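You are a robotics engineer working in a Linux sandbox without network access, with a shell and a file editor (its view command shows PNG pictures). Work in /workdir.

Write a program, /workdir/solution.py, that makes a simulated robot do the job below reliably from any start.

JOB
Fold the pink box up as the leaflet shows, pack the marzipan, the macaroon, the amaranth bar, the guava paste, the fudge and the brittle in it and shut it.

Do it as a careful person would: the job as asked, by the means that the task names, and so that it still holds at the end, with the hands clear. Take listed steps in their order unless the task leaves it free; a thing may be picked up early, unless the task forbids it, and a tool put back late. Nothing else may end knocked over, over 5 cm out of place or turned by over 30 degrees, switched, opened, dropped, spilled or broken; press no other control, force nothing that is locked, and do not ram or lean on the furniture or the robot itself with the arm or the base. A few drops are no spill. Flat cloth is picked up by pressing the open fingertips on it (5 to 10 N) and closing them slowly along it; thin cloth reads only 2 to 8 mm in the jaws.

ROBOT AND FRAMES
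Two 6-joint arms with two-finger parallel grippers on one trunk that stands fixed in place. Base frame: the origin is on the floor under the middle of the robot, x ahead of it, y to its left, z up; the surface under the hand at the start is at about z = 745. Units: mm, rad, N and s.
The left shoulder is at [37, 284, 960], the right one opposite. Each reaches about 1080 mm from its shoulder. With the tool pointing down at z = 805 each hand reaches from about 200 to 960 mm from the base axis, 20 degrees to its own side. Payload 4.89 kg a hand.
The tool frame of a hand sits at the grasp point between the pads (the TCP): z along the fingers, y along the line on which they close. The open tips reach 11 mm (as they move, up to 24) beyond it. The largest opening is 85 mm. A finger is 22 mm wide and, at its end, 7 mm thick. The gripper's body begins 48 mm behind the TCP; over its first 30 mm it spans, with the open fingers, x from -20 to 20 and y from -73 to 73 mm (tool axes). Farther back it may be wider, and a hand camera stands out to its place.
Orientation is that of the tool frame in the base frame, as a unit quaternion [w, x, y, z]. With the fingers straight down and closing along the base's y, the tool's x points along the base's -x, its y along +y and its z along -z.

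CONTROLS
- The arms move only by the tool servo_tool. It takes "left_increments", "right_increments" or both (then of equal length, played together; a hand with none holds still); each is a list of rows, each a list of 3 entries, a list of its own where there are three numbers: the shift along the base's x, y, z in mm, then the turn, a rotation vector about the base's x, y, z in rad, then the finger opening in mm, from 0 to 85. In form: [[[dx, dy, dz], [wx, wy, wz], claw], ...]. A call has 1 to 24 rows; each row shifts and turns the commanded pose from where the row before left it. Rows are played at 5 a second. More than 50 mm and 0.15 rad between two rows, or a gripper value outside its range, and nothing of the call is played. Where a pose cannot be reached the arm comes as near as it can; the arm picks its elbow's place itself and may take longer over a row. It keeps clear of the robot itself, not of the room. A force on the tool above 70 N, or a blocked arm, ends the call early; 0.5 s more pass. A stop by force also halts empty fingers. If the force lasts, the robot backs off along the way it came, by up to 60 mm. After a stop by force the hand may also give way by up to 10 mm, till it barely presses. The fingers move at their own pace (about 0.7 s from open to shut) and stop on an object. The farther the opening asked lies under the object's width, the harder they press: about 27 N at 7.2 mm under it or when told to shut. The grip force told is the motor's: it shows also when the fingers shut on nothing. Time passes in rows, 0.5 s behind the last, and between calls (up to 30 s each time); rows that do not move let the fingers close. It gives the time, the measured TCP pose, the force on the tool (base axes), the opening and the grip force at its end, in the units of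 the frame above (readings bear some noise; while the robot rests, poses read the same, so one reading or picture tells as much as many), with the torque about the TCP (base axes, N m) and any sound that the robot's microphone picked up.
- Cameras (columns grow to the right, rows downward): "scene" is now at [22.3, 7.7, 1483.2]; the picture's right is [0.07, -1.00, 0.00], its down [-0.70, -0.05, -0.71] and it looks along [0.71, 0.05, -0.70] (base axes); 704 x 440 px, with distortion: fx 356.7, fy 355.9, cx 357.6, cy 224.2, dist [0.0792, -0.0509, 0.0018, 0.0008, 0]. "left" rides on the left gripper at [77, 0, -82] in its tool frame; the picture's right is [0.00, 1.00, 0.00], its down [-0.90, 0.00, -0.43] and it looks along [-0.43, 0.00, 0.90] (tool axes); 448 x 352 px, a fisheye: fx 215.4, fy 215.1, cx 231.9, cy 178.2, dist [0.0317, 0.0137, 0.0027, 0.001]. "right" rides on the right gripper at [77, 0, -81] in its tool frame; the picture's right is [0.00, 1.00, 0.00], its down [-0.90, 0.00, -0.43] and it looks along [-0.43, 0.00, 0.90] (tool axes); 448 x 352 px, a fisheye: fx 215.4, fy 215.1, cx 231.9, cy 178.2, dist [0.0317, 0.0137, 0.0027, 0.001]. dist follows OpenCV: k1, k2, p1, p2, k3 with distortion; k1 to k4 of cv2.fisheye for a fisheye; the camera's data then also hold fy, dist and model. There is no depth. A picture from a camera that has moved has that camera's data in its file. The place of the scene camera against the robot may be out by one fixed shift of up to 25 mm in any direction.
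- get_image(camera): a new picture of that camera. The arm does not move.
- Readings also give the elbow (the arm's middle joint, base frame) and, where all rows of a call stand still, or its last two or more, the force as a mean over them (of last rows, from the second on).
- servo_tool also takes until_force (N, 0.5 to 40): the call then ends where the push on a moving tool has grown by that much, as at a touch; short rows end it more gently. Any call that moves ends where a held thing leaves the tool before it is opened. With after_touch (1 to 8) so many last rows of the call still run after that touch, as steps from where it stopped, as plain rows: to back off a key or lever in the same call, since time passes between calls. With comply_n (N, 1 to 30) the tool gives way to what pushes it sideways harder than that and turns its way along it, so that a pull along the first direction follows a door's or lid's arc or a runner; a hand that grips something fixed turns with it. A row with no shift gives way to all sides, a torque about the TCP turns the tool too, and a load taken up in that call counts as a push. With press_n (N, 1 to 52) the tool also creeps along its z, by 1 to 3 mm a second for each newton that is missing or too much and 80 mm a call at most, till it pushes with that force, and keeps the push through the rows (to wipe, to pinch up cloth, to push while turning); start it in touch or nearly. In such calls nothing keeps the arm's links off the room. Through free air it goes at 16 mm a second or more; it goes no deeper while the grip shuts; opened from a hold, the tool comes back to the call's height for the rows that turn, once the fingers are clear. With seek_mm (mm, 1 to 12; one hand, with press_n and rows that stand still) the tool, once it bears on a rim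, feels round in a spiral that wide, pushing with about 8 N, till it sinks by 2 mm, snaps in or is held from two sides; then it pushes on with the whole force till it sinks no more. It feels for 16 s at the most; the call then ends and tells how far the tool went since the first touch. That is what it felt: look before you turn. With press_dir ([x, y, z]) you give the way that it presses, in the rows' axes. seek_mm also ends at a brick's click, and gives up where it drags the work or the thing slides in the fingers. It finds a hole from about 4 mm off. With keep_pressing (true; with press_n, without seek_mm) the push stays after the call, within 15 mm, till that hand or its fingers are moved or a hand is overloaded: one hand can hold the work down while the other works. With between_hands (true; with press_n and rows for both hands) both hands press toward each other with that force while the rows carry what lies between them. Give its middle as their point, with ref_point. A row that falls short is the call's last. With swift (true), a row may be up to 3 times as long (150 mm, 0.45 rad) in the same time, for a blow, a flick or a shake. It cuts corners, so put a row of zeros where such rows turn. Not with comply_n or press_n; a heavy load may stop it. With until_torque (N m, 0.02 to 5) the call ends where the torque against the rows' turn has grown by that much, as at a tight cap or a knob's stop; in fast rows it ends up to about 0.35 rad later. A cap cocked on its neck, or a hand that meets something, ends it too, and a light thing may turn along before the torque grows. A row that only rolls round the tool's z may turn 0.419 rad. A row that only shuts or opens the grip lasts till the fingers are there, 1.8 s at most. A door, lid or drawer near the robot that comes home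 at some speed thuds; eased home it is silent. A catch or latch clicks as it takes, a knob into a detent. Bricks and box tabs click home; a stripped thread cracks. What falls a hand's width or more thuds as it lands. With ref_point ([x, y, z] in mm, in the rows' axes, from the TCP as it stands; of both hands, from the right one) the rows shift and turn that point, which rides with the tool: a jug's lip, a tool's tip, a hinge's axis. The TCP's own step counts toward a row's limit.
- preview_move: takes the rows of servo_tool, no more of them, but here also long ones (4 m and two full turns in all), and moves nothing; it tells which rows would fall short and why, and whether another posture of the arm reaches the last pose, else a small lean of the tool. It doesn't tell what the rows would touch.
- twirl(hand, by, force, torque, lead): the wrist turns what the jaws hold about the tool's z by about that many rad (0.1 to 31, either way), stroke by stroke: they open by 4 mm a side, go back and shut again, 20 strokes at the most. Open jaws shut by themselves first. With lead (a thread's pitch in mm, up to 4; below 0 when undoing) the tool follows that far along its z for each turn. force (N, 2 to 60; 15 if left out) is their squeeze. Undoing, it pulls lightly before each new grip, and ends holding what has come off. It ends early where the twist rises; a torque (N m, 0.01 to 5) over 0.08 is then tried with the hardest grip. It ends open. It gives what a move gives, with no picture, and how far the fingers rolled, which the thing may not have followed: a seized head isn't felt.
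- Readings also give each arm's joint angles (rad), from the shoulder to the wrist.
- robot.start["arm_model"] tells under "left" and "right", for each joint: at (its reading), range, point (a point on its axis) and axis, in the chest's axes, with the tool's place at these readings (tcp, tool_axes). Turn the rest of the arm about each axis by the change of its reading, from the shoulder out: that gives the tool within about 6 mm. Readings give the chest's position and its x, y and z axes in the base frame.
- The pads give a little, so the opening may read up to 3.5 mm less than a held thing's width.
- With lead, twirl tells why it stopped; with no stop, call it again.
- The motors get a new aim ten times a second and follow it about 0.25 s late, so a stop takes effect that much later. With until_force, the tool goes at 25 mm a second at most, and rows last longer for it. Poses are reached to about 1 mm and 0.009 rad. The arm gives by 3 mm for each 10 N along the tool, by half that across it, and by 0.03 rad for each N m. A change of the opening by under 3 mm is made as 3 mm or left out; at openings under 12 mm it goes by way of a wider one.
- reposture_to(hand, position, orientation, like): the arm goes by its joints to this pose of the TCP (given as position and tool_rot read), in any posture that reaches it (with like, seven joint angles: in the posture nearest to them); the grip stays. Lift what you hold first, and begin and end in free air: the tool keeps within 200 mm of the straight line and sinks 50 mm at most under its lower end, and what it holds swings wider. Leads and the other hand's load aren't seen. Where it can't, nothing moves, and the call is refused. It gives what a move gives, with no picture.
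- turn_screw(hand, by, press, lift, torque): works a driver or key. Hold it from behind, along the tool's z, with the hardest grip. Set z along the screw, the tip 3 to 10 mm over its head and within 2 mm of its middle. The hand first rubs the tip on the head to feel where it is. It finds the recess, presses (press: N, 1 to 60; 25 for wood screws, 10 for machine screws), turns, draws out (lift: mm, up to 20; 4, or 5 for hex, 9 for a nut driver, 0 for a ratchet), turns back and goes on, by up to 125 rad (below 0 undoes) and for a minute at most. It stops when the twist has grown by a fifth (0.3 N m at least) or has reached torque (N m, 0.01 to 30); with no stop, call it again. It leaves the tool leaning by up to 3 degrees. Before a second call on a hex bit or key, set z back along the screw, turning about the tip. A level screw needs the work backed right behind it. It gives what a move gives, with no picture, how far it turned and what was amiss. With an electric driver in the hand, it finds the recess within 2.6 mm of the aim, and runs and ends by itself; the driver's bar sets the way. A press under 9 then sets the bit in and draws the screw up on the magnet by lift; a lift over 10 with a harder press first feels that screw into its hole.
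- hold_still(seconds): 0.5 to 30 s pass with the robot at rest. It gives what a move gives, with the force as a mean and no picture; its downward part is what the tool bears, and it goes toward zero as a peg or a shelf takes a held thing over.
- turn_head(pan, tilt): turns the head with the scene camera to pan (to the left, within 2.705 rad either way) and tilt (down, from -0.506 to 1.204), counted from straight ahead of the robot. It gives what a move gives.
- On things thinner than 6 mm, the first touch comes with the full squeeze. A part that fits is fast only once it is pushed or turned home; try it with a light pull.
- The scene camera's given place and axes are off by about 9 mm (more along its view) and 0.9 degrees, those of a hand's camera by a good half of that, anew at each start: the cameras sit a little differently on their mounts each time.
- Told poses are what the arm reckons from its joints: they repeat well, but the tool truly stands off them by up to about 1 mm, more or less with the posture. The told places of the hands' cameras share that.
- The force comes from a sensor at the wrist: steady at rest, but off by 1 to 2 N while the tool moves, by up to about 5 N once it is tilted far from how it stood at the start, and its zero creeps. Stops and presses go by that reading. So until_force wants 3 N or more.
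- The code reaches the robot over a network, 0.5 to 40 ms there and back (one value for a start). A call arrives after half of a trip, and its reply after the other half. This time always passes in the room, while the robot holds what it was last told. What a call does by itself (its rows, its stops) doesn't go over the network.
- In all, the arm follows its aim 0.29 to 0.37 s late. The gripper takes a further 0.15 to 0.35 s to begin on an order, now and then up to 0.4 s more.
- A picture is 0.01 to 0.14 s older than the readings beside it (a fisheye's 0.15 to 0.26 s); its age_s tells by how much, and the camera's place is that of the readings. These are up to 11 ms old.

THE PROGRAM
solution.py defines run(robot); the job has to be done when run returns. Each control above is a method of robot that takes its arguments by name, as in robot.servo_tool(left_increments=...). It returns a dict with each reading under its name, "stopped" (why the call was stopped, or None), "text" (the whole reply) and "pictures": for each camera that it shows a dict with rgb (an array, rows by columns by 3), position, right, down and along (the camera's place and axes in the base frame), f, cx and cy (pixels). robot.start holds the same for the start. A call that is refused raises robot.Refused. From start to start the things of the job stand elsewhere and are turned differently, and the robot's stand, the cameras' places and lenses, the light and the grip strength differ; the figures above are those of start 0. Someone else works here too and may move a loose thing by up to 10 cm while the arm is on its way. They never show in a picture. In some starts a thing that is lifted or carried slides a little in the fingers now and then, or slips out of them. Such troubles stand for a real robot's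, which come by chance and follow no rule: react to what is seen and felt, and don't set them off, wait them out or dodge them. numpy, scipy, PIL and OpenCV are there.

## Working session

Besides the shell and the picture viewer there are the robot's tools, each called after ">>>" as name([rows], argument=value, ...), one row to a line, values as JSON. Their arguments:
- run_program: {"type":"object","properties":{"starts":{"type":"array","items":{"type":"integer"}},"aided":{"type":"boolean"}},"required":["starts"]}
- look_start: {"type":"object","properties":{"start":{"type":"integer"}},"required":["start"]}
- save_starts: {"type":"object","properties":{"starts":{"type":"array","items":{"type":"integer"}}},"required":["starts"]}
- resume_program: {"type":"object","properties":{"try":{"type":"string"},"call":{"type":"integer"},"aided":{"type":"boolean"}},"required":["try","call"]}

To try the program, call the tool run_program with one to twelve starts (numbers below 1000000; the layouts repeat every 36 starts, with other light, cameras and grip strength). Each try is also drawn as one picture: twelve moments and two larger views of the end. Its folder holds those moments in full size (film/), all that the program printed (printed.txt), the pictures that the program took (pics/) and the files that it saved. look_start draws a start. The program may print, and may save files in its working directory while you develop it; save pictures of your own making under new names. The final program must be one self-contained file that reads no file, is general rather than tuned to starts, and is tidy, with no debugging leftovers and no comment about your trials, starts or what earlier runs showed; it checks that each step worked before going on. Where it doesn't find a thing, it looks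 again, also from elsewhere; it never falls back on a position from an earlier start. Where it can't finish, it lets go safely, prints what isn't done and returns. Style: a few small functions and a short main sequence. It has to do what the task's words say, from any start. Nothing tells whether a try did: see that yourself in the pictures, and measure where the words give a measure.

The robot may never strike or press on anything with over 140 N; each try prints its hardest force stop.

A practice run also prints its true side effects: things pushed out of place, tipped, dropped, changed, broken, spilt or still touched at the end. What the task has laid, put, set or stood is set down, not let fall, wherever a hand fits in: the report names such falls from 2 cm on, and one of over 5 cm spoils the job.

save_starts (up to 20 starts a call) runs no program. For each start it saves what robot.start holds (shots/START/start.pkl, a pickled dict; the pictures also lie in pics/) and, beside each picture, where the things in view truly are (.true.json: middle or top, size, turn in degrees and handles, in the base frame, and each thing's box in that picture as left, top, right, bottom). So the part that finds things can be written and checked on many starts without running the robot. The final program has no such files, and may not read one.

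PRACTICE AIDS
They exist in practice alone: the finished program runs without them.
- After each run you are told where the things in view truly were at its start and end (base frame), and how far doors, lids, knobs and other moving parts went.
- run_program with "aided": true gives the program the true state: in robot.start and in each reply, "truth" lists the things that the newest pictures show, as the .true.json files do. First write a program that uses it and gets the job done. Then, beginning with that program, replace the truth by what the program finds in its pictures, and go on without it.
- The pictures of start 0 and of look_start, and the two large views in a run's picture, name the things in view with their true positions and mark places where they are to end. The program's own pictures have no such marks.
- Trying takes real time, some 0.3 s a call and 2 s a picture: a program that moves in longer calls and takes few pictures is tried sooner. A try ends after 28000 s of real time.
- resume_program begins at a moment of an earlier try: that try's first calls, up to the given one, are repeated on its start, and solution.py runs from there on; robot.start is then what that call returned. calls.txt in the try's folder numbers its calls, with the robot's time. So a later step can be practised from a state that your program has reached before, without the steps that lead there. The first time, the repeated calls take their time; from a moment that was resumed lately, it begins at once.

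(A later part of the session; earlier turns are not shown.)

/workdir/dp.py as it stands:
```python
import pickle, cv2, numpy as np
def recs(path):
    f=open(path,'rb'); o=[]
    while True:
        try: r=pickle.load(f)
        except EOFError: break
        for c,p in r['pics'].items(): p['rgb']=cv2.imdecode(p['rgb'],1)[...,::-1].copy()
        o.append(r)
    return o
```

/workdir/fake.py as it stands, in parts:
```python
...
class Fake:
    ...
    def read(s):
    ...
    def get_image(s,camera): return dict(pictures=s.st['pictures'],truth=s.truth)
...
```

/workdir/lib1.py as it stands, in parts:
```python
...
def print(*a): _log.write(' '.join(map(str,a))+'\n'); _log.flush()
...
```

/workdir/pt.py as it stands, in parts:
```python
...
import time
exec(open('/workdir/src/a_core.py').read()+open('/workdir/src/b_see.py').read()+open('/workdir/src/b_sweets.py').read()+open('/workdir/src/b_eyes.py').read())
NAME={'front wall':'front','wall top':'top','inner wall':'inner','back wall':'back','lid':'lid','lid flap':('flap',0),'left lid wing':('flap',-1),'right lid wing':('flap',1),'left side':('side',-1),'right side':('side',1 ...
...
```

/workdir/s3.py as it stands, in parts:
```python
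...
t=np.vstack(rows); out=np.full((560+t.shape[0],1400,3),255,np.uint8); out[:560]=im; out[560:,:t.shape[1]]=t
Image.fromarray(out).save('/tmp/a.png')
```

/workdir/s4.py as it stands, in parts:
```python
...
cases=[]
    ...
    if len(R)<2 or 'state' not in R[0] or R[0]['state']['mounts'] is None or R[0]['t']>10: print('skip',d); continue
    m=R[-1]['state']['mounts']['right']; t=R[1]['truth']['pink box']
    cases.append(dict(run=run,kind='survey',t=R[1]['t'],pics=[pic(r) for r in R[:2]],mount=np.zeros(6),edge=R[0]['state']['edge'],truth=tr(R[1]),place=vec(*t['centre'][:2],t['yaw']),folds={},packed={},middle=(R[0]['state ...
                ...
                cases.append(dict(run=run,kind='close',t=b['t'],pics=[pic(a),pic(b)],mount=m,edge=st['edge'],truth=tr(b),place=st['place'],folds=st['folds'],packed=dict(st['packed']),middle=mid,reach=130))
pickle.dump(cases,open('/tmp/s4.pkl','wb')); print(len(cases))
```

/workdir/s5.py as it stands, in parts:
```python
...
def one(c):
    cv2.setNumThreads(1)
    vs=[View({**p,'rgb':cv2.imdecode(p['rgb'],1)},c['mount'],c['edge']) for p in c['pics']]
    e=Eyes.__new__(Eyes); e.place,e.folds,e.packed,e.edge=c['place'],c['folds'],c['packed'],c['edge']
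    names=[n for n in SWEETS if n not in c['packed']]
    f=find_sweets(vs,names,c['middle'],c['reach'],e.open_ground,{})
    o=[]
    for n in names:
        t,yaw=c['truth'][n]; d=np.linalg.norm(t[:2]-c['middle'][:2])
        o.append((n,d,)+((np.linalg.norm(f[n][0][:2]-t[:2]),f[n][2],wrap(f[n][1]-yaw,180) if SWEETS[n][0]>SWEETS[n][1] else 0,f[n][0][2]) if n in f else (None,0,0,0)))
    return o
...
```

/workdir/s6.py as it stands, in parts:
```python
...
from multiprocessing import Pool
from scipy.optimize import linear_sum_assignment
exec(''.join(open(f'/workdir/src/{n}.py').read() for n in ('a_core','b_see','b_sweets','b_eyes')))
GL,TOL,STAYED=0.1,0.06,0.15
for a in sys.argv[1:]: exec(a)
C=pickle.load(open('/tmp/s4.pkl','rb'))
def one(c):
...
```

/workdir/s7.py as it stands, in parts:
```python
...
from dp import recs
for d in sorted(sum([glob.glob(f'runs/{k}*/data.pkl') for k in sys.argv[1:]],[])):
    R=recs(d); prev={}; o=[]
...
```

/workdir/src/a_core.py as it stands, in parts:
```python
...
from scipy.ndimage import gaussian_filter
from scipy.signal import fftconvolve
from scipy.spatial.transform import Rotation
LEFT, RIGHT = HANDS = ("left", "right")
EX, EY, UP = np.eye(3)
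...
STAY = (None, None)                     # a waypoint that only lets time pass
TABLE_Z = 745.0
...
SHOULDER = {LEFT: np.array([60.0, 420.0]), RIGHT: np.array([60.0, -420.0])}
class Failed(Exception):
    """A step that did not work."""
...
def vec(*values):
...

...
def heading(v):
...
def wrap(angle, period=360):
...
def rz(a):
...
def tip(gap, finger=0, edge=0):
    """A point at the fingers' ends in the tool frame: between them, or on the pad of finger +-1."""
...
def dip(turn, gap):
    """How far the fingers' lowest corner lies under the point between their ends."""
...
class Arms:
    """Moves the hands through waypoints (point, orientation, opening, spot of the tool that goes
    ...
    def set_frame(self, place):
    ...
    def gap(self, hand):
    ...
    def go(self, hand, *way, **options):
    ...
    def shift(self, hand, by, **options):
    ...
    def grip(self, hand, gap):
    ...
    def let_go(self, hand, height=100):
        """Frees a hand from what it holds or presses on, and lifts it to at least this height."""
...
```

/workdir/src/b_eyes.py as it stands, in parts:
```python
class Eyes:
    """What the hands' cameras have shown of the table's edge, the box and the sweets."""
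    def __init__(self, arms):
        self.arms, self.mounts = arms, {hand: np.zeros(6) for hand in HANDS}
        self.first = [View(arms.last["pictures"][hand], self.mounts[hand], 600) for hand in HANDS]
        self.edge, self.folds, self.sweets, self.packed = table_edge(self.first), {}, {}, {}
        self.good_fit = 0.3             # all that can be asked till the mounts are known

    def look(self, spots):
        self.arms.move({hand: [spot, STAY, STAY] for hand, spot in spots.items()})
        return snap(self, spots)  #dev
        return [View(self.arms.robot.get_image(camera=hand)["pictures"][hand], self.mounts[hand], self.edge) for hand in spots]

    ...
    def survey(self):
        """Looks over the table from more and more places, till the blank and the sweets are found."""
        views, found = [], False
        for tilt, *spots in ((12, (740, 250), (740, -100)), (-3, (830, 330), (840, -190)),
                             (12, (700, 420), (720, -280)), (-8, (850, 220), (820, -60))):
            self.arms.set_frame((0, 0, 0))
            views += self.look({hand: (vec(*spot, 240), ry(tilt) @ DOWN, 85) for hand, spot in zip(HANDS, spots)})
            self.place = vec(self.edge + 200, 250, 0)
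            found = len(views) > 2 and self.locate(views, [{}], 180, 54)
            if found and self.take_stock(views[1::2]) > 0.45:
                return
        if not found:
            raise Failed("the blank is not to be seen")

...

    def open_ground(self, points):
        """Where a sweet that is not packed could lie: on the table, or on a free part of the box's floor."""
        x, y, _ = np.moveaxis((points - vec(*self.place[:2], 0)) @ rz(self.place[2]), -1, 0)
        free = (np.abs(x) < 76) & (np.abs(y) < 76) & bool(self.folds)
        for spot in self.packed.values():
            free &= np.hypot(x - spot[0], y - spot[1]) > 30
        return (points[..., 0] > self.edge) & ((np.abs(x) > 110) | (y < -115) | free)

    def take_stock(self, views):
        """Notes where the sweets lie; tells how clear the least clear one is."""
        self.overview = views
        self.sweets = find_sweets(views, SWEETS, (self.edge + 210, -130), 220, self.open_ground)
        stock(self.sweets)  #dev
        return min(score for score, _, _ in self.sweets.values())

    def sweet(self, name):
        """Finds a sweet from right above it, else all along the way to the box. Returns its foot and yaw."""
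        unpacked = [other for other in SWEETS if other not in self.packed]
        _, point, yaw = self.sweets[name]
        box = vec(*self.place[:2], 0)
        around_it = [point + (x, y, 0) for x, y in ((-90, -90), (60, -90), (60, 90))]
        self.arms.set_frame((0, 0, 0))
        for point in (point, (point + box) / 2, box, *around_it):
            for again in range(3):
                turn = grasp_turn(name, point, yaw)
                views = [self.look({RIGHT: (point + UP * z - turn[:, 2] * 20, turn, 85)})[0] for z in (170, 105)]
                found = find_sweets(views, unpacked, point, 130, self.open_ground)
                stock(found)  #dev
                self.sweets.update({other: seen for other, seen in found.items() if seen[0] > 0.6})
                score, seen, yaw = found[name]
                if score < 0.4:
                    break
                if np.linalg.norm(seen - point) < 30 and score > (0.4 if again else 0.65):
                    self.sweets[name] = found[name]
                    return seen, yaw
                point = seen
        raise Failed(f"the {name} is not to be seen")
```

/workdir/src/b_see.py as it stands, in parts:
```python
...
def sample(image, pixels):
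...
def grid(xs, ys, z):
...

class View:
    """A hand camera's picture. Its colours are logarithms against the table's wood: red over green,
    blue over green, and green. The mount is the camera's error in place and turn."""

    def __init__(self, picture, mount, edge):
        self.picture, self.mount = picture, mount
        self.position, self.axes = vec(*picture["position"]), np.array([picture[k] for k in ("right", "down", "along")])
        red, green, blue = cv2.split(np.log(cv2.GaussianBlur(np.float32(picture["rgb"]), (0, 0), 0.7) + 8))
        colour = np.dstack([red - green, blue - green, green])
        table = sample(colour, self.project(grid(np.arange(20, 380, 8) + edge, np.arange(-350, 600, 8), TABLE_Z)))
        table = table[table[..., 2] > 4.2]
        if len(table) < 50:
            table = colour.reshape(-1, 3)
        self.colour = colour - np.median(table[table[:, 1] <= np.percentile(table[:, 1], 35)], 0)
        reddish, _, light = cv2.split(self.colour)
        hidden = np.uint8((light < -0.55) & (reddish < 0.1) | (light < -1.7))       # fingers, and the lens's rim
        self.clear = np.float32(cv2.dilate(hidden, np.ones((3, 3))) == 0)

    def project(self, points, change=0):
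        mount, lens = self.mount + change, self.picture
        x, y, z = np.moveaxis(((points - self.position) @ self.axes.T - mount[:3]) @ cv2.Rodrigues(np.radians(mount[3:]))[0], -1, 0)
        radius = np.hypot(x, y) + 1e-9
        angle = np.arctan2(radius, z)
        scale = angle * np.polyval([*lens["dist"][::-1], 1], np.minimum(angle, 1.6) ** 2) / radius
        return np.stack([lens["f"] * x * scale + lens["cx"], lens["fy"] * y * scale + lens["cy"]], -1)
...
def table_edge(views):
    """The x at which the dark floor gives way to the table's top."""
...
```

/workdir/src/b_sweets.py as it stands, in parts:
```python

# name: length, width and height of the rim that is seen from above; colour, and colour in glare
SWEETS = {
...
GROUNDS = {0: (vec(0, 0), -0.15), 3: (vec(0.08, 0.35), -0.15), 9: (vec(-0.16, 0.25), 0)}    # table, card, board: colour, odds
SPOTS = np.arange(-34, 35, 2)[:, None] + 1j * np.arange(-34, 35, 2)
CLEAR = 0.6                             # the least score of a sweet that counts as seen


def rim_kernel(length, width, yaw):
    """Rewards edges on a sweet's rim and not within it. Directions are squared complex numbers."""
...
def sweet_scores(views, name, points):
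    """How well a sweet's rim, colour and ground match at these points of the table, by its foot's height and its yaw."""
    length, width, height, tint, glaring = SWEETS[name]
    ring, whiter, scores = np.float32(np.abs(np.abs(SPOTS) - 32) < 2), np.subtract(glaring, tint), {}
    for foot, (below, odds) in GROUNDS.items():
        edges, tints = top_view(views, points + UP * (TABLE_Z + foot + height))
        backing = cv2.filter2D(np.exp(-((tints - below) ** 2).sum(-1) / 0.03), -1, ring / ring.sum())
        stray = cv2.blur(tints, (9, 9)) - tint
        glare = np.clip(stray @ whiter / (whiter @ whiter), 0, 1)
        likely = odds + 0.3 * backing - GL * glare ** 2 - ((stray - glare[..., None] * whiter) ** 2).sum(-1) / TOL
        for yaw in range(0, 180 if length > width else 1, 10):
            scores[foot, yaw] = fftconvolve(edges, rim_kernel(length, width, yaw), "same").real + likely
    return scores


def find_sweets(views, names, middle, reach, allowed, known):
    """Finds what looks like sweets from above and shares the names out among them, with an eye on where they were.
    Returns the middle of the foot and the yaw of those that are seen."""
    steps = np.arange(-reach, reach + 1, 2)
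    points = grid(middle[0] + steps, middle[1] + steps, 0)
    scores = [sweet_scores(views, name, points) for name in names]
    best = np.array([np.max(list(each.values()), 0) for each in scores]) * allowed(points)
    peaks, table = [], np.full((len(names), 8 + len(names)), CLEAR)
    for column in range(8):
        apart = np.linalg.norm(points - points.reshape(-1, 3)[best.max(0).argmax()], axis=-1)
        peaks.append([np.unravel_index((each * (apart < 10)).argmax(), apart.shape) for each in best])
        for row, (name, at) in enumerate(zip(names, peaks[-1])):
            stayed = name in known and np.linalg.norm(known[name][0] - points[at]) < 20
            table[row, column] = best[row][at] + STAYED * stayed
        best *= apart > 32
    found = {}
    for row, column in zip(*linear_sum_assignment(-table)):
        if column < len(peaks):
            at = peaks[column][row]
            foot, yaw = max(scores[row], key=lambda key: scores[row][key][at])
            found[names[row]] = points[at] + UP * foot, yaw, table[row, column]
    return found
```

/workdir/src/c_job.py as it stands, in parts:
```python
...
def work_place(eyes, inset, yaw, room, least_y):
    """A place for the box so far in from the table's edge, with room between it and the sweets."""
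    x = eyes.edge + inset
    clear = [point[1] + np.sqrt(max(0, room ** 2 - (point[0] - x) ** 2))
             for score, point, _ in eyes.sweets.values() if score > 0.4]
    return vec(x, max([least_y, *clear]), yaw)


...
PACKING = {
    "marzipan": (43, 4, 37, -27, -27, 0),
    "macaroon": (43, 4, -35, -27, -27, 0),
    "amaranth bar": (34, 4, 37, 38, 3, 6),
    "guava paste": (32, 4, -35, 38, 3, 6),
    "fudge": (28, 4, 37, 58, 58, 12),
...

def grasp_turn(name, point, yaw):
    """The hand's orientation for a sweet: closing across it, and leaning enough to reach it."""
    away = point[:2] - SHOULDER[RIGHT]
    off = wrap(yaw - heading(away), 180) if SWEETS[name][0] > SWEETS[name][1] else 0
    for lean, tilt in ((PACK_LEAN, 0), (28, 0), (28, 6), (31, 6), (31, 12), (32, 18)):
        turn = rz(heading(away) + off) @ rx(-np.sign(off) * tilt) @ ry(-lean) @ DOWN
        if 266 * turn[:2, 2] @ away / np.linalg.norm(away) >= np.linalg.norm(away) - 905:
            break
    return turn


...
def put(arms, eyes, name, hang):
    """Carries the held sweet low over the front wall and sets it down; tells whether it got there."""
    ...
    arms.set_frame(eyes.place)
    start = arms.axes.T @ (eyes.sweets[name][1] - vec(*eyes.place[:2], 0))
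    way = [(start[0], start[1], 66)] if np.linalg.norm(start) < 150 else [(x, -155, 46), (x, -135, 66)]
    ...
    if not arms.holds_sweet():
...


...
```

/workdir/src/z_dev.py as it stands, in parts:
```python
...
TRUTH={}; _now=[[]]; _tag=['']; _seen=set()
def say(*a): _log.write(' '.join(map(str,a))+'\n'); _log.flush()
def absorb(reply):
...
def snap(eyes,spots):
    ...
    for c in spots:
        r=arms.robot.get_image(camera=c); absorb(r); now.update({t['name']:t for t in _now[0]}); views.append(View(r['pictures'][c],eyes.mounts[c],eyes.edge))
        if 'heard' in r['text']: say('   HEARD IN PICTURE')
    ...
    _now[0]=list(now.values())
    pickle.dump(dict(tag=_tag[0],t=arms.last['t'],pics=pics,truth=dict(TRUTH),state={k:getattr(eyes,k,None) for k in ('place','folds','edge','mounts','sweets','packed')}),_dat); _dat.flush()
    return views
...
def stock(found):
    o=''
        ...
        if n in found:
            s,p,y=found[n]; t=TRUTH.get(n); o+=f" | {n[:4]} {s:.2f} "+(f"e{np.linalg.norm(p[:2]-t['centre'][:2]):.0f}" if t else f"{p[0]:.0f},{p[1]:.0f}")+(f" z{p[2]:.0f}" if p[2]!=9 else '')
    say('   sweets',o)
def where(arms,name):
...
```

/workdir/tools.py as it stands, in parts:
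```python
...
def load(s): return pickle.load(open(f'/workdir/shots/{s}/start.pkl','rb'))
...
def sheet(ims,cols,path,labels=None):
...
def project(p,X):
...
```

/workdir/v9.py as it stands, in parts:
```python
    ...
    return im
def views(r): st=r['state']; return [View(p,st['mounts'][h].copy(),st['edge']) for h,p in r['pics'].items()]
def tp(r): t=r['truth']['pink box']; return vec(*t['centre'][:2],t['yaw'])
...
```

```bash
cd /workdir; python - <<'EOF'
import re
p='src/b_sweets.py'; s=open(p).read()
a=s.index('# name: length'); b=s.index('GROUNDS')
s=s[:a]+'''# name: length, width and height of the rim that is seen from above; colour; colour in glare; least score
SWEETS = {
    "marzipan": (41, 41, 16, (-0.2, 0.16), (-0.2, 0.22), 0.45),
    "macaroon": (42, 42, 11, (0.16, -0.4), (0.12, -0.3), 0.45),
    "amaranth bar": (48, 32, 16, (-0.06, 0.01), (-0.09, 0.06), 0.6),
    "guava paste": (40, 30, 18, (0.8, 0.24), (0.05, 0.39), 0.48),
    "fudge": (50, 27, 18, (0.35, 0.57), (0.25, 0.5), 0.45),
    "brittle": (48, 30, 15, (0.13, -0.25), (-0.04, 0.18), 0.6),
}
'''+s[b:]
s=s.replace('CLEAR = 0.6                             # the least score of a sweet that counts as seen\n','')
s=s.replace('tint, glaring = SWEETS','tint, glaring, least = SWEETS').replace('likely = odds + 0.3 * backing - GL * glare','likely = odds - least + 0.3 * backing - 0.1 * glare').replace('/ TOL','/ 0.06')
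a=s.index('def find_sweets')
s=s[:a]+'''def find_sweets(views, names, middle, reach, allowed, known):
    """Shares the names out among the eight likeliest spots, with an eye on where the sweets were before.
    Returns the middle of the foot, the yaw and the score of those that are seen."""
    steps = np.arange(-reach, reach + 1, 2)
    points = grid(middle[0] + steps, middle[1] + steps, 0)
    scores = [sweet_scores(views, name, points) for name in names]
    best = np.where(allowed(points), [np.max(list(each.values()), 0) for each in scores], -9)
    peaks, table, found = [], np.zeros((len(names), 8)), {}
    for column in range(8):
        apart = np.linalg.norm(points - points.reshape(-1, 3)[best.max(0).argmax()], axis=-1)
        peaks.append([np.unravel_index(np.where(apart < 10, each, -99).argmax(), apart.shape) for each in best])
        for row, (name, at) in enumerate(zip(names, peaks[-1])):
            stayed = name in known and np.linalg.norm(known[name][0] - points[at]) < 22
            table[row, column] = max(0, best[row][at] + 0.12 * stayed)
        best[:, apart < 32] = -9
    for row, column in zip(*linear_sum_assignment(-table)):
        if table[row, column] > 0:
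            at = peaks[column][row]
            foot, yaw = max(scores[row], key=lambda key: scores[row][key][at])
            found[names[row]] = points[at] + UP * foot, yaw, table[row, column]
    return found
'''
open(p,'w').write(s)

p='src/a_core.py'; s=open(p).read()
s=s.replace('from scipy.signal','from scipy.optimize import linear_sum_assignment\nfrom scipy.signal')
open(p,'w').write(s)

p='src/b_eyes.py'; s=open(p).read()
s=s.replace("if found and self.take_stock(views[1::2]) > 0.45:","if found and self.take_stock(views[1::2]):")
a=s.index('    def open_ground')
s=s[:a]+'''    def open_ground(self, points):
        """Where a sweet that is not packed could lie in reach: on the table, or on a free part of the box's floor."""
        x, y, _ = np.moveaxis((points - vec(*self.place[:2], 0)) @ rz(self.place[2]), -1, 0)
        free = (np.abs(x) < 76) & (np.abs(y) < 76) & bool(self.folds)
        for spot in self.packed.values():
            free &= np.hypot(x - spot[0], y - spot[1]) > 30
        near = (points[..., 0] > self.edge) & (np.linalg.norm(points[..., :2] - SHOULDER[RIGHT], axis=-1) < 1090)
        return near & ((np.abs(x) > 110) | (y < -115) | free)

    def spot_sweets(self, views, middle, reach):
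        names = [name for name in SWEETS if name not in self.packed]
        found = find_sweets(views, names, middle, reach, self.open_ground, self.sweets); stock(found); return found  #dev
        return find_sweets(views, names, middle, reach, self.open_ground, self.sweets)

    def take_stock(self, views):
        """Notes where the sweets lie; tells whether all are seen."""
        self.overview = views
        self.sweets.update(self.spot_sweets(views, RIGHT_SIDE, 260))
        return len(self.sweets) == len(SWEETS)

    def look_down(self, point, turn, heights):
        self.arms.set_frame((0, 0, 0))
        return [self.look({RIGHT: (point + UP * z - turn[:, 2] * 20, turn, 85)})[0] for z in heights]

    def hunt(self, name, aside):
        """Looks from high up where a sweet lay, beyond, and all the way to the box; notes the best sighting."""
        start, box = self.sweets.pop(name, [RIGHT_SIDE])[0], vec(*self.place[:2], 0)
        sightings = []
        for middle in (start + aside, (start + box) / 2, box):
            middle = within_reach(middle)
            views = [self.look_down(point, reaching_turn(point), [210])[0] for point in (middle - (50, 40, 0), middle + (30, 40, 0))]
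            sightings.append(self.spot_sweets(views, middle, 200).get(name))
        if any(sightings):
            self.sweets[name] = max(filter(None, sightings), key=lambda sighting: sighting[2])

    def sweet(self, name):
        """Finds a sweet from right above it, and hunts for it if it has gone. Returns its foot and yaw."""
        for aside in ((30, 0, 0), (70, -90, 0), (-90, -60, 0), (70, 90, 0)):
            for _ in range(2):
                if name not in self.sweets:
                    break
                point, yaw, _ = self.sweets[name]
                found = self.spot_sweets(self.look_down(point, grasp_turn(name, point, yaw), (170, 105)), point, 130)
                ...
        raise Failed(f"the {name} is not to be seen")
'''
open('/tmp/draft.py','w').write(s)
EOF
```

```text
(no output)
```

```bash
cd /workdir; python - <<'EOF'
s=open('/tmp/draft.py').read()
a=s.index('    def look_down')
s=s[:a]+'''    def look_down(self, point, turn, offsets, reach):
        """The sweets round a point, seen with the right hand so far from it."""
        self.arms.set_frame((0, 0, 0))
        views = [self.look({RIGHT: (point + offset - turn[:, 2] * 20, turn, 85)})[0] for offset in offsets]
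        return self.spot_sweets(views, point, reach)

    def hunt(self, name, start):
        """Looks for a sweet from high up, all the way from a point to the box, and notes the best sighting."""
        way = np.linspace(start, vec(*self.place[:2], 0), 3)
        found = [self.look_down(point, grasp_turn(point), ((-40, -50, 230), (-90, 40, 210)), 200) for point in way]
        sightings = [each[name] for each in found if name in each]
        if sightings:
            self.sweets[name] = max(sightings, key=lambda sighting: sighting[2])

    def close_up(self, name):
        """Finds a sweet anew from right above where it was noted; forgets it if it isn't there."""
        point, yaw, _ = self.sweets[name]
        seen = self.look_down(point, grasp_turn(point, yaw), (UP * 170, UP * 105), 130).get(name)
        del self.sweets[name]
        if seen and np.linalg.norm(seen[0] - point) < 32:
            self.sweets[name] = seen
        return name in self.sweets

    def sweet(self, name):
        """The middle of a sweet's foot and its yaw."""
        start = self.sweets[name][0] if name in self.sweets else RIGHT_SIDE
        for aside in (None, (0, 0, 0), (-60, -110, 0), (-60, 110, 0), (-140, 0, 0)):
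            if aside:
                self.hunt(name, start + aside)
            if name in self.sweets and self.close_up(name):
                return self.sweets[name][:2]
        raise Failed(f"the {name} is not to be seen")
'''
open('src/b_eyes.py','w').write(s)

p='src/b_sweets.py'; s=open(p).read()
s=s.replace("SPOTS = np","RIGHT_SIDE = vec(840, -110, 0)          # the middle of the table's part that only the right hand serves\nSPOTS = np",1)
s=s.replace("""        for yaw in range(0, 180 if length > width else 1, 10):
            scores[foot, yaw] = fftconvolve(edges, rim_kernel(length, width, yaw), "same").real + likely""","""        for yaw in range(0, 180, 10) if length > width else [None]:
            scores[foot, yaw] = fftconvolve(edges, rim_kernel(length, width, yaw or 0), "same").real + likely""")
s=s.replace("Returns the middle of the foot, the yaw and the score of those that are seen.","Returns the middle of the foot, the yaw (None if round) and the score of those that are seen.")
open(p,'w').write(s)

p='src/c_job.py'; s=open(p).read()
s=s.replace("""    clear = [point[1] + np.sqrt(max(0, room ** 2 - (point[0] - x) ** 2))
             for score, point, _ in eyes.sweets.values() if score > 0.4]""","""    clear = [point[1] + np.sqrt(max(0, room ** 2 - (point[0] - x) ** 2)) for point, _, _ in eyes.sweets.values()]""")
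s=s.replace("def grasp_turn(name, point, yaw):","def grasp_turn(point, yaw=None):").replace("off = wrap(yaw - heading(away), 180) if SWEETS[name][0] > SWEETS[name][1] else 0","off = 0 if yaw is None else wrap(yaw - heading(away), 180)")
s=s.replace("grasp_turn(name, point, yaw)","grasp_turn(point, yaw)").replace("eyes.sweets[name][1] - vec","eyes.sweets[name][0] - vec")
open(p,'w').write(s)
p='src/z_dev.py'; s=open(p).read()
s=s.replace("s,p,y=found[n]","p,y,s=found[n]")
open(p,'w').write(s)
EOF
cat src/x_grip.py; sed -i 's/^GL,TOL.*$/stock=lambda f:0/; s/f\[n\]\[1\]-yaw,180) if SWEETS\[n\]\[0\]>SWEETS\[n\]\[1\] else 0/f[n][1]-yaw,180) if f[n][1] is not None else 0/; s/    names=\[n for n in SWEETS if n not in c/    if c["kind"]!="close": c["middle"],c["reach"]=RIGHT_SIDE,260\n&/' s5.py; time python s5.py
```

```text
def run(robot):
    try:
        absorb(robot.start); arms=Arms(robot); eyes=Eyes(arms); eyes.place=vec(900,500,0)
        for name,k in (('guava paste',1.15),('marzipan',1.75)):
            t=TRUTH[name]; point,yaw=vec(*t['centre'][:2],9),t['yaw']; w=PACKING[name][0]; turn,spot=grasp_turn(name,point,yaw),tip(w); low=2.5+dip(turn,w)
            arms.set_frame((0,0,0))
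            arms.go(RIGHT,*[(point+UP*z,turn,w+18,spot) for z in (170,70,36,low)],STAY); base=None
            for scheme in (([-7],[-6],[-8]) if START in (51,67) else ([-6],[-7],[-5])):
                o=f'{name[:5]} {scheme} w{w:.1f}:'; ws=[]
                for j in range(12):
                    s=(-1)**j; arms.go(RIGHT,(point+UP*low+turn[:,1]*2*s,rz(3*s)@turn,w+18+j%3,spot),STAY)
                    n=len(STOPS)
                    for d in scheme: arms.grip(RIGHT,w+d)
                    g,f=arms.gap(RIGHT),arms.last['right_finger_force']; ws.append(g+f/k)
                    o+=f" {'S'*(len(STOPS)-n)}{g:.1f}/{f:.1f}"
                    arms.grip(RIGHT,w+18)
                say(o,'w0 %.1f>%.1f'%(np.mean(ws[:2]),np.mean(ws[-2:])))
            arms.let_go(RIGHT,170)
    except Exception as e: say(traceback.format_exc()); print('CRASH',repr(e)[:100])
STOPS=[]
def trace(arms,reply):
    absorb(reply)
    if reply['stopped']: STOPS.append(1)
survey
  marz 18 min [0.13 0.17 0.19] emax 13.5 yaw 0 missed [] WRONG []
  maca 18 min [0.32 0.34 0.38] emax 13.6 yaw 0 missed [] WRONG []
  amar 18 min [0.06 0.16 0.25] emax 13.0 yaw 6 missed [] WRONG []
  guav 18 min [0.11 0.16 0.22] emax 12.1 yaw 10 missed [] WRONG [(0.13, 71, '113', 4.3)]
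  fudg 18 min [0.33 0.34 0.36] emax 13.0 yaw 5 missed [] WRONG []
  brit 18 min [0.08 0.14 0.15] emax 11.2 yaw 6 missed [] WRONG []
stock
  marz 15 min [0.3  0.35 0.41] emax 4.2 yaw 0 missed [] WRONG []
  maca 15 min [0.29 0.33 0.35] emax 6.3 yaw 0 missed [] WRONG []
  amar 15 min [0.12 0.15 0.23] emax 5.0 yaw 5 missed [] WRONG []
  guav 15 min [0.1  0.13 0.25] emax 5.0 yaw 4 missed [] WRONG []
  fudg 15 min [0.1  0.24 0.27] emax 16.3 yaw 5 missed [] WRONG []
  brit 15 min [0.12 0.15 0.18] emax 6.1 yaw 6 missed [('41', 49.3)] WRONG []
close
  marz 14 min [0.13 0.34 0.45] emax 2.7 yaw 0 missed [] WRONG []
  maca 14 min [0.27 0.41 0.41] emax 4.0 yaw 0 missed [] WRONG []
  amar 14 min [0.15 0.25 0.26] emax 2.0 yaw 5 missed [] WRONG []
  guav 29 min [0.17 0.17 0.19] emax 19.9 yaw 9 missed [] WRONG []
  fudg 17 min [0.41 0.43 0.47] emax 3.0 yaw 5 missed [('39', 496.6)] WRONG [(0.44, 26, '44', 505.5), (0.42, 26, '44', 521.1), (0.39, 30, '34', 452.1), (0.32, 30, '34', 430.6), (0.3, 30, '57', 429.9)]
  brit 12 min [0.24 0.24 0.25] emax 13.9 yaw 4 missed [] WRONG [(0.08, 129, '67', 409.5), (0.04, 137, '49', 413.9), (0.04, 99, '44', 424.1), (0.03, 419, '46', 516.2), (0.03, 413, '46', 492.0)]
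real	1m15.283s
user	2m19.063s
sys	0m2.631s
```

```bash
cd /workdir; cat > s8.py <<'EOF'
import sys, pickle, numpy as np, cv2
from tools import sheet
exec(''.join(open(f'/workdir/src/{n}.py').read() for n in ('a_core','b_see','b_sweets','b_eyes')))
C=pickle.load(open('/tmp/s4.pkl','rb')); ims=[]; lab=[]
for c in C:
    key=(c['run'][9:],c['t'])
    if key in (('113',4.3),('39',496.6)) or c['kind']=='close' and key[0] in('45','46','68') :
        vs=[View({**p,'rgb':cv2.imdecode(p['rgb'],1)},c['mount'],c['edge']) for p in c['pics']]
        e=Eyes.__new__(Eyes); e.place,e.folds,e.packed,e.edge=c['place'],c['folds'],c['packed'],c['edge']
        if c["kind"]!="close": c["middle"],c["reach"]=RIGHT_SIDE,260
        names=[n for n in SWEETS if n not in c['packed']]
        f=find_sweets(vs,names,c['middle'],c['reach'],e.open_ground,{})
        bad=[n for n in f if np.linalg.norm(c['truth'][n][0][:2]-c['middle'][:2])<30 and np.linalg.norm(c['truth'][n][0][:2]-f[n][0][:2])>6]
        if key[0] in ('113','39') or bad:
            print(key,c['middle'].round(),bad,{n[:4]:(f[n][0].round().tolist(),round(float(f[n][2]),2),c['truth'][n][0].round().tolist()) for n in f})
            for v in vs:
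                im=v.picture['rgb'].copy()
                for n,(p,_,_) in f.items(): cv2.putText(im,n[0:2],tuple(np.int32(v.project(p+UP*(TABLE_Z+17)))),0,.5,(0,255,0),1)
                ims.append(im); lab.append(key)
sheet(ims[:8],4,'/tmp/a.png',lab)
EOF
python s8.py
```

```text
('113', 4.3) [ 840. -110.    0.] [] {'marz': ([836.0, -6.0, 9.0], 0.51, [840.0, 6.0, 762.0]), 'maca': ([846.0, -74.0, 9.0], 0.45, [847.0, -65.0, 764.0]), 'amar': ([910.0, 4.0, 9.0], 0.3, [917.0, 14.0, 763.0]), 'guav': ([954.0, 8.0, 9.0], 0.13, [925.0, -57.0, 763.0]), 'fudg': ([986.0, 14.0, 9.0], 0.36, [995.0, 23.0, 763.0]), 'brit': ([998.0, -54.0, 9.0], 0.2, [1003.0, -49.0, 762.0])}
('39', 496.6) [1005.  -99.  859.] [] {}
```

View /tmp/a.png

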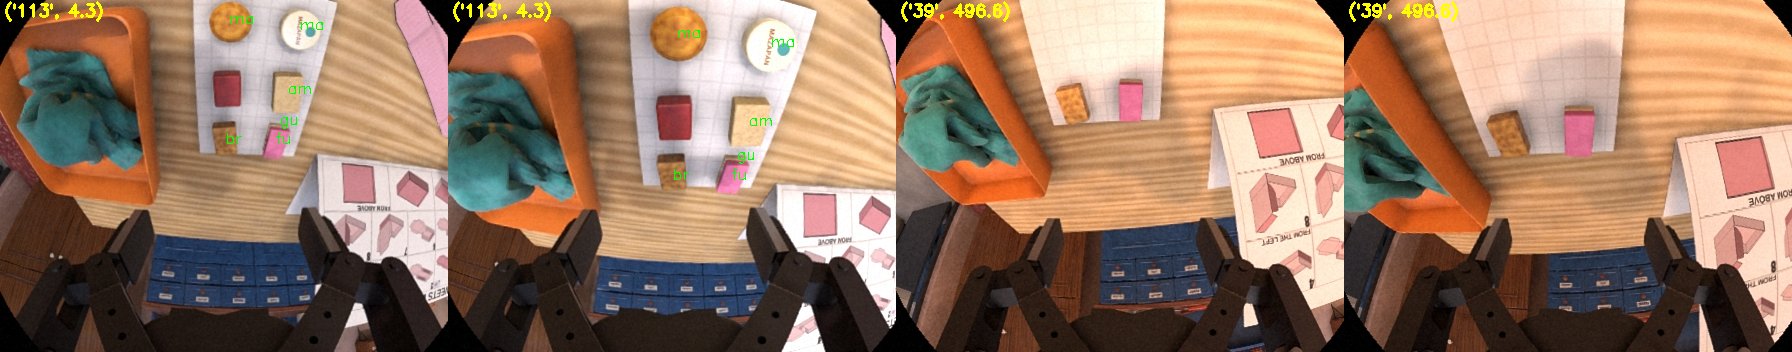

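```bash
cd /workdir; cat > s9.py <<'EOF'
import sys, glob, pickle, numpy as np, cv2
from dp import recs
src=''.join(open(f'/workdir/src/{n}.py').read() for n in ('a_core','b_see'))
src=src.replace("        reddish, _, light = cv2.split(self.colour)\n        hidden","        self.ref=(colour-self.colour)[0,0]; self.n=len(table)\n        reddish, _, light = cv2.split(self.colour)\n        hidden")
exec(src)
for d in sorted(sum([glob.glob(f'runs/{k}*/data.pkl') for k in sys.argv[1:]],[])):
    R=recs(d)
    if len(R)<30: continue
    for h in HANDS:
        X=[(r['t'],View(r['pics'][h],np.zeros(6),r['state']['edge'])) for r in R if h in r['pics']]
        A=np.array([v.ref for t,v in X]); m=np.median(A,0); dev=np.linalg.norm((A-m)[:,:2],axis=1)
        print(d[5:16],h[0],len(A),'med',m.round(2),'first',(A[0]-m).round(2),'sd',(A-m).std(0).round(2),'out',[(X[i][0],(A[i]-m).round(2).tolist()) for i in np.argsort(-dev)[:3] if dev[i]>0.09])
EOF
python s9.py 026 027 | cut -c1-260; grep -n -A3 "^\[48[0-9]" runs/027_start39/log.txt | grep -E "sweets|grip"
```

```text
026_start34 l 25 med [ 0.16 -0.22  5.05] first [ 0.02 -0.03  0.03] sd [0.01 0.01 0.05] out []
026_start34 r 42 med [ 0.15 -0.24  5.03] first [ 0.01 -0.01 -0.04] sd [0.01 0.01 0.04] out []
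026_start38 l 25 med [ 0.16 -0.18  5.18] first [ 0.01 -0.01 -0.03] sd [0.01 0.01 0.05] out []
026_start38 r 39 med [ 0.18 -0.22  5.13] first [-0.    0.01  0.05] sd [0.01 0.01 0.04] out []
026_start41 l 23 med [ 0.17 -0.26  5.23] first [ 0.01 -0.02  0.05] sd [0.01 0.01 0.06] out []
026_start41 r 37 med [ 0.2  -0.27  5.04] first [ 0.02 -0.02 -0.06] sd [0.01 0.01 0.06] out []
026_start57 l 21 med [ 0.21 -0.25  5.04] first [ 0.03 -0.05  0.04] sd [0.02 0.08 0.06] out [(13.2, [0.07999999821186066, 0.33000001311302185, 0.05999999865889549])]
026_start57 r 36 med [ 0.23 -0.27  5.03] first [ 0.02 -0.04  0.12] sd [0.02 0.03 0.07] out []
026_start67 l 23 med [ 0.24 -0.28  5.  ] first [ 0.01 -0.01 -0.1 ] sd [0.01 0.01 0.04] out []
026_start67 r 38 med [ 0.2  -0.27  4.97] first [ 0. -0.  0.] sd [0.01 0.01 0.04] out []
027_start39 l 22 med [ 0.18 -0.3   5.14] first [ 0.02 -0.03 -0.04] sd [0.01 0.03 0.05] out [(10.2, [0.03999999910593033, 0.11999999731779099, -0.0])]
027_start39 r 41 med [ 0.34 -0.39  5.1 ] first [-0.02 -0.    0.14] sd [0.09 0.07 0.16] out [(496.6, [0.3700000047683716, -0.38999998569488525, -0.49000000953674316]), (495.1, [0.30000001192092896, -0.20000000298023224, -0.38999998569488525]), (504.2, [0.280000
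027_start42 l 21 med [ 0.16 -0.24  5.2 ] first [ 0.01 -0.01  0.07] sd [0.01 0.02 0.05] out []
027_start42 r 36 med [ 0.16 -0.26  5.24] first [0.   0.01 0.02] sd [0.01 0.01 0.05] out []
027_start44 l 23 med [ 0.17 -0.24  5.05] first [ 0.01 -0.01  0.02] sd [0.01 0.01 0.04] out []
027_start44 r 46 med [ 0.18 -0.25  5.03] first [ 0.   -0.    0.08] sd [0.01 0.01 0.06] out []
027_start45 l 20 med [ 0.18 -0.21  5.15] first [ 0.02 -0.03 -0.02] sd [0.01 0.02 0.04] out []
027_start45 r 58 med [ 0.19 -0.27  5.12] first [-0.01  0.02 -0.02] sd [0.01 0.01 0.05] out []
027_start46 l 23 med [ 0.09 -0.21  5.47] first [ 0.06 -0.03 -0.12] sd [0.04 0.03 0.06] out [(12.0, [-0.09000000357627869, 0.11999999731779099, 0.10000000149011612]), (84.9, [-0.09000000357627869, 0.05000000074505806, 0.09000000357627869])]
027_start46 r 40 med [ 0.18 -0.26  5.33] first [ 0.02 -0.   -0.09] sd [0.02 0.02 0.06] out []
027_start48 l 23 med [ 0.16 -0.19  5.16] first [ 0.01 -0.03 -0.14] sd [0.01 0.02 0.05] out []
027_start48 r 37 med [ 0.13 -0.17  5.14] first [ 0.01 -0.01 -0.04] sd [0.01 0.01 0.04] out []
027_start49 l 22 med [ 0.26 -0.33  5.09] first [ 0. -0.  0.] sd [0.   0.01 0.04] out []
027_start49 r 37 med [ 0.25 -0.32  5.01] first [ 0.    0.01 -0.1 ] sd [0.01 0.02 0.06] out []
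027_start51 l 22 med [ 0.12 -0.22  5.24] first [ 0.02 -0.03  0.01] sd [0.02 0.07 0.07] out [(11.2, [0.09000000357627869, 0.3100000023841858, -0.05000000074505806])]
027_start51 r 41 med [ 0.18 -0.27  5.25] first [ 0.01 -0.01 -0.02] sd [0.03 0.03 0.14] out [(585.9, [0.14000000059604645, -0.11999999731779099, -0.5400000214576721]), (561.8, [0.07000000029802322, -0.07999999821186066, -0.44999998807907104]), (560.2, [0.070000
027_start56 l 21 med [ 0.18 -0.28  5.04] first [ 0.02 -0.04  0.  ] sd [0.02 0.08 0.07] out [(11.6, [0.09000000357627869, 0.3700000047683716, 0.009999999776482582])]
027_start56 r 54 med [ 0.15 -0.28  5.11] first [ 0.01 -0.01 -0.05] sd [0.01 0.01 0.05] out []
027_start68 l 22 med [ 0.14 -0.19  5.27] first [ 0.   -0.    0.01] sd [0.01 0.02 0.06] out []
027_start68 r 56 med [ 0.15 -0.23  5.23] first [-0.02  0.02  0.14] sd [0.01 0.01 0.06] out []
114-   sweets  | fudg 0.17 e114 | brit 0.48 e1
```

```bash
cd /workdir; python - <<'EOF'
p='src/b_see.py'; s=open(p).read()
old=s[s.index('class View:'):s.index("        reddish, _, light = cv2.split(self.colour)\n        hidden")]
new='''class View:
    """A hand camera's picture. Its colours are logarithms against the table's wood: red over green,
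    blue over green, and green. The mount is the camera's error in place and turn, and woods
    gathers how the wood has looked to that camera."""

    def __init__(self, picture, mount, woods, edge):
        self.picture, self.mount = picture, mount
        self.position, self.axes = vec(*picture["position"]), np.array([picture[k] for k in ("right", "down", "along")])
        red, green, blue = cv2.split(np.log(cv2.GaussianBlur(np.float32(picture["rgb"]), (0, 0), 0.7) + 8))
        colour = np.dstack([red - green, blue - green, green])
        table = sample(colour, self.project(grid(np.arange(20, 380, 8) + edge, np.arange(-350, 600, 8), TABLE_Z)))
        table = table[table[..., 2] > 4.2]
        if len(table) < 50:
            table = colour.reshape(-1, 3)
        woods.append(np.median(table[table[:, 1] <= np.percentile(table[:, 1], 35)], 0))
        self.colour = colour - np.median(woods, 0)
'''
s=s.replace(old,new); open(p,'w').write(s)
p='src/b_eyes.py'; s=open(p).read()
s=s.replace('''        self.arms, self.mounts = arms, {hand: np.zeros(6) for hand in HANDS}
        self.first = [View(arms.last["pictures"][hand], self.mounts[hand], 600) for hand in HANDS]
        self.edge, self.folds, self.sweets, self.packed = table_edge(self.first), {}, {}, {}
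''','''        self.arms, self.edge, self.folds, self.sweets, self.packed = arms, 600, {}, {}, {}
        self.mounts, self.woods = {hand: np.zeros(6) for hand in HANDS}, {hand: [] for hand in HANDS}
        self.first = [self.view(hand, arms.last) for hand in HANDS]
        self.edge = table_edge(self.first)
''')
s=s.replace('''    def look(self, spots):''','''    def view(self, hand, reply):
        return View(reply["pictures"][hand], self.mounts[hand], self.woods[hand], self.edge)

    def look(self, spots):''')
s=s.replace('''[View(self.arms.robot.get_image(camera=hand)["pictures"][hand], self.mounts[hand], self.edge) for hand in spots]''','''[self.view(hand, self.arms.robot.get_image(camera=hand)) for hand in spots]''')
open(p,'w').write(s)
p='src/z_dev.py'; s=open(p).read()
s=s.replace("View(r['pictures'][c],eyes.mounts[c],eyes.edge)","eyes.view(c,r)").replace("'sweets','packed')","'sweets','packed','woods')")
open(p,'w').write(s)
p='src/b_sweets.py'; s=open(p).read()
s=s.replace("0.1 * glare ** 2","0.15 * glare ** 2"); open(p,'w').write(s)
# test cases
s=open('s4.py').read()
s=s.replace("    m=R[-1]['state']","    W=[]; [View(r['pics']['right'],np.zeros(6),W,r['state']['edge']) for r in R[:30] if 'right' in r['pics']]; n0=len(cases)\n    m=R[-1]['state']")
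s=s.replace("pickle.dump(cases","    for c in cases[n0:]: c['woods']=W\npickle.dump(cases")
open('s4.py','w').write(s)
for f in ('s5.py','s6.py','s8.py'):
    s=open(f).read(); s=s.replace("c['mount'],c['edge'])","c['mount'],list(c['woods']),c['edge'])"); open(f,'w').write(s)
s=open('v9.py').read(); s=s.replace("View(p,st['mounts'][h].copy(),st['edge'])","View(p,st['mounts'][h].copy(),list(st['woods'][h]) if 'woods' in st else [],st['edge'])"); open('v9.py','w').write(s)
EOF
python s4.py 026 027; python s5.py | cut -c1-250
```

```text
154
survey
  marz 18 min [0.13 0.14 0.15] emax 14.9 yaw 0 missed [] WRONG []
  maca 18 min [0.34 0.35 0.37] emax 12.5 yaw 0 missed [] WRONG []
  amar 18 min [0.06 0.17 0.23] emax 13.0 yaw 6 missed [] WRONG []
  guav 18 min [0.1  0.13 0.21] emax 11.4 yaw 7 missed [] WRONG []
  fudg 18 min [0.34 0.34 0.34] emax 13.0 yaw 5 missed [] WRONG []
  brit 18 min [0.09 0.14 0.15] emax 10.3 yaw 6 missed [] WRONG []
stock
  marz 15 min [0.28 0.32 0.39] emax 4.2 yaw 0 missed [] WRONG []
  maca 15 min [0.31 0.32 0.33] emax 6.3 yaw 0 missed [] WRONG []
  amar 15 min [0.12 0.17 0.22] emax 5.0 yaw 5 missed [] WRONG []
  guav 15 min [0.13 0.14 0.29] emax 5.1 yaw 4 missed [] WRONG []
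  fudg 15 min [0.1  0.24 0.26] emax 16.3 yaw 5 missed [] WRONG []
  brit 15 min [0.11 0.14 0.18] emax 16.3 yaw 7 missed [('41', 49.3)] WRONG []
close
  marz 14 min [0.12 0.33 0.42] emax 2.7 yaw 0 missed [] WRONG []
  maca 14 min [0.24 0.42 0.43] emax 4.0 yaw 0 missed [] WRONG []
  amar 14 min [0.22 0.25 0.27] emax 2.4 yaw 5 missed [] WRONG []
  guav 29 min [0.24 0.26 0.27] emax 3.5 yaw 4 missed [] WRONG []
  fudg 17 min [0.49 0.5  0.5 ] emax 5.0 yaw 5 missed [] WRONG [(0.42, 24, '44', 521.1), (0.25, 30, '34', 430.6), (0.21, 29, '67', 409.5), (0.21, 22, '57', 429.9), (0.19, 28, '41', 430.0)]
  brit 12 min [0.23 0.23 0.26] emax 13.9 yaw 4 missed [] WRONG [(0.21, 30, '39', 408.4), (0.11, 29, '67', 409.5), (0.04, 411, '46', 492.0), (0.04, 99, '44', 424.1), (0.04, 31, '49', 413.9)]
```

```bash
cd /workdir; python - <<'EOF'
p='src/c_job.py'; s=open(p).read()
s=s.replace('"marzipan": (43, 4,','"marzipan": (43, 7,').replace('"guava paste": (32, 4,','"guava paste": (32, 2.4,')
open(p,'w').write(s)
EOF
cat > src/x_grip.py <<'EOF'
def run(robot):
    try:
        absorb(robot.start); arms=Arms(robot); eyes=Eyes(arms); eyes.place=vec(900,500,0)
        for name,k in (('guava paste',1.15),):
            t=TRUTH[name]; point,yaw=vec(*t['centre'][:2],9),t['yaw']; w=PACKING[name][0]; turn,spot=grasp_turn(point,yaw),tip(w); low=2.5+dip(turn,w)
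            arms.set_frame((0,0,0))
            arms.go(RIGHT,*[(point+UP*z,turn,w+18,spot) for z in (170,70,36,low)],STAY); base=None
            for scheme in ([-2],[-2.5]):
                o=f'{name[:5]} {scheme} w{w:.1f}:'; ws=[]
                for j in range(12):
                    s=(-1)**j; arms.go(RIGHT,(point+UP*low+turn[:,1]*2*s,rz(3*s)@turn,w+18+j%3,spot),STAY)
                    n=len(STOPS)
                    for d in scheme: arms.grip(RIGHT,w+d)
                    g,f=arms.gap(RIGHT),arms.last['right_finger_force']; ws.append(g+f/k)
                    o+=f" {'S'*(len(STOPS)-n)}{g:.1f}/{f:.1f}"
                    if j%3==0:
                        arms.shift(RIGHT,UP*14); o+=f"^{arms.last['right_finger_force']:.1f}"; arms.shift(RIGHT,-UP*14)
                    arms.grip(RIGHT,w+18)
                say(o,'w0 %.1f>%.1f'%(np.mean(ws[:2]),np.mean(ws[-2:])))
            arms.let_go(RIGHT,170)
    except Exception as e: say(traceback.format_exc()); print('CRASH',repr(e)[:100])
STOPS=[]
def trace(arms,reply):
    absorb(reply)
    if reply['stopped']: STOPS.append(1)
EOF
./mk src/x_grip.py
```

```text
(no output)
```

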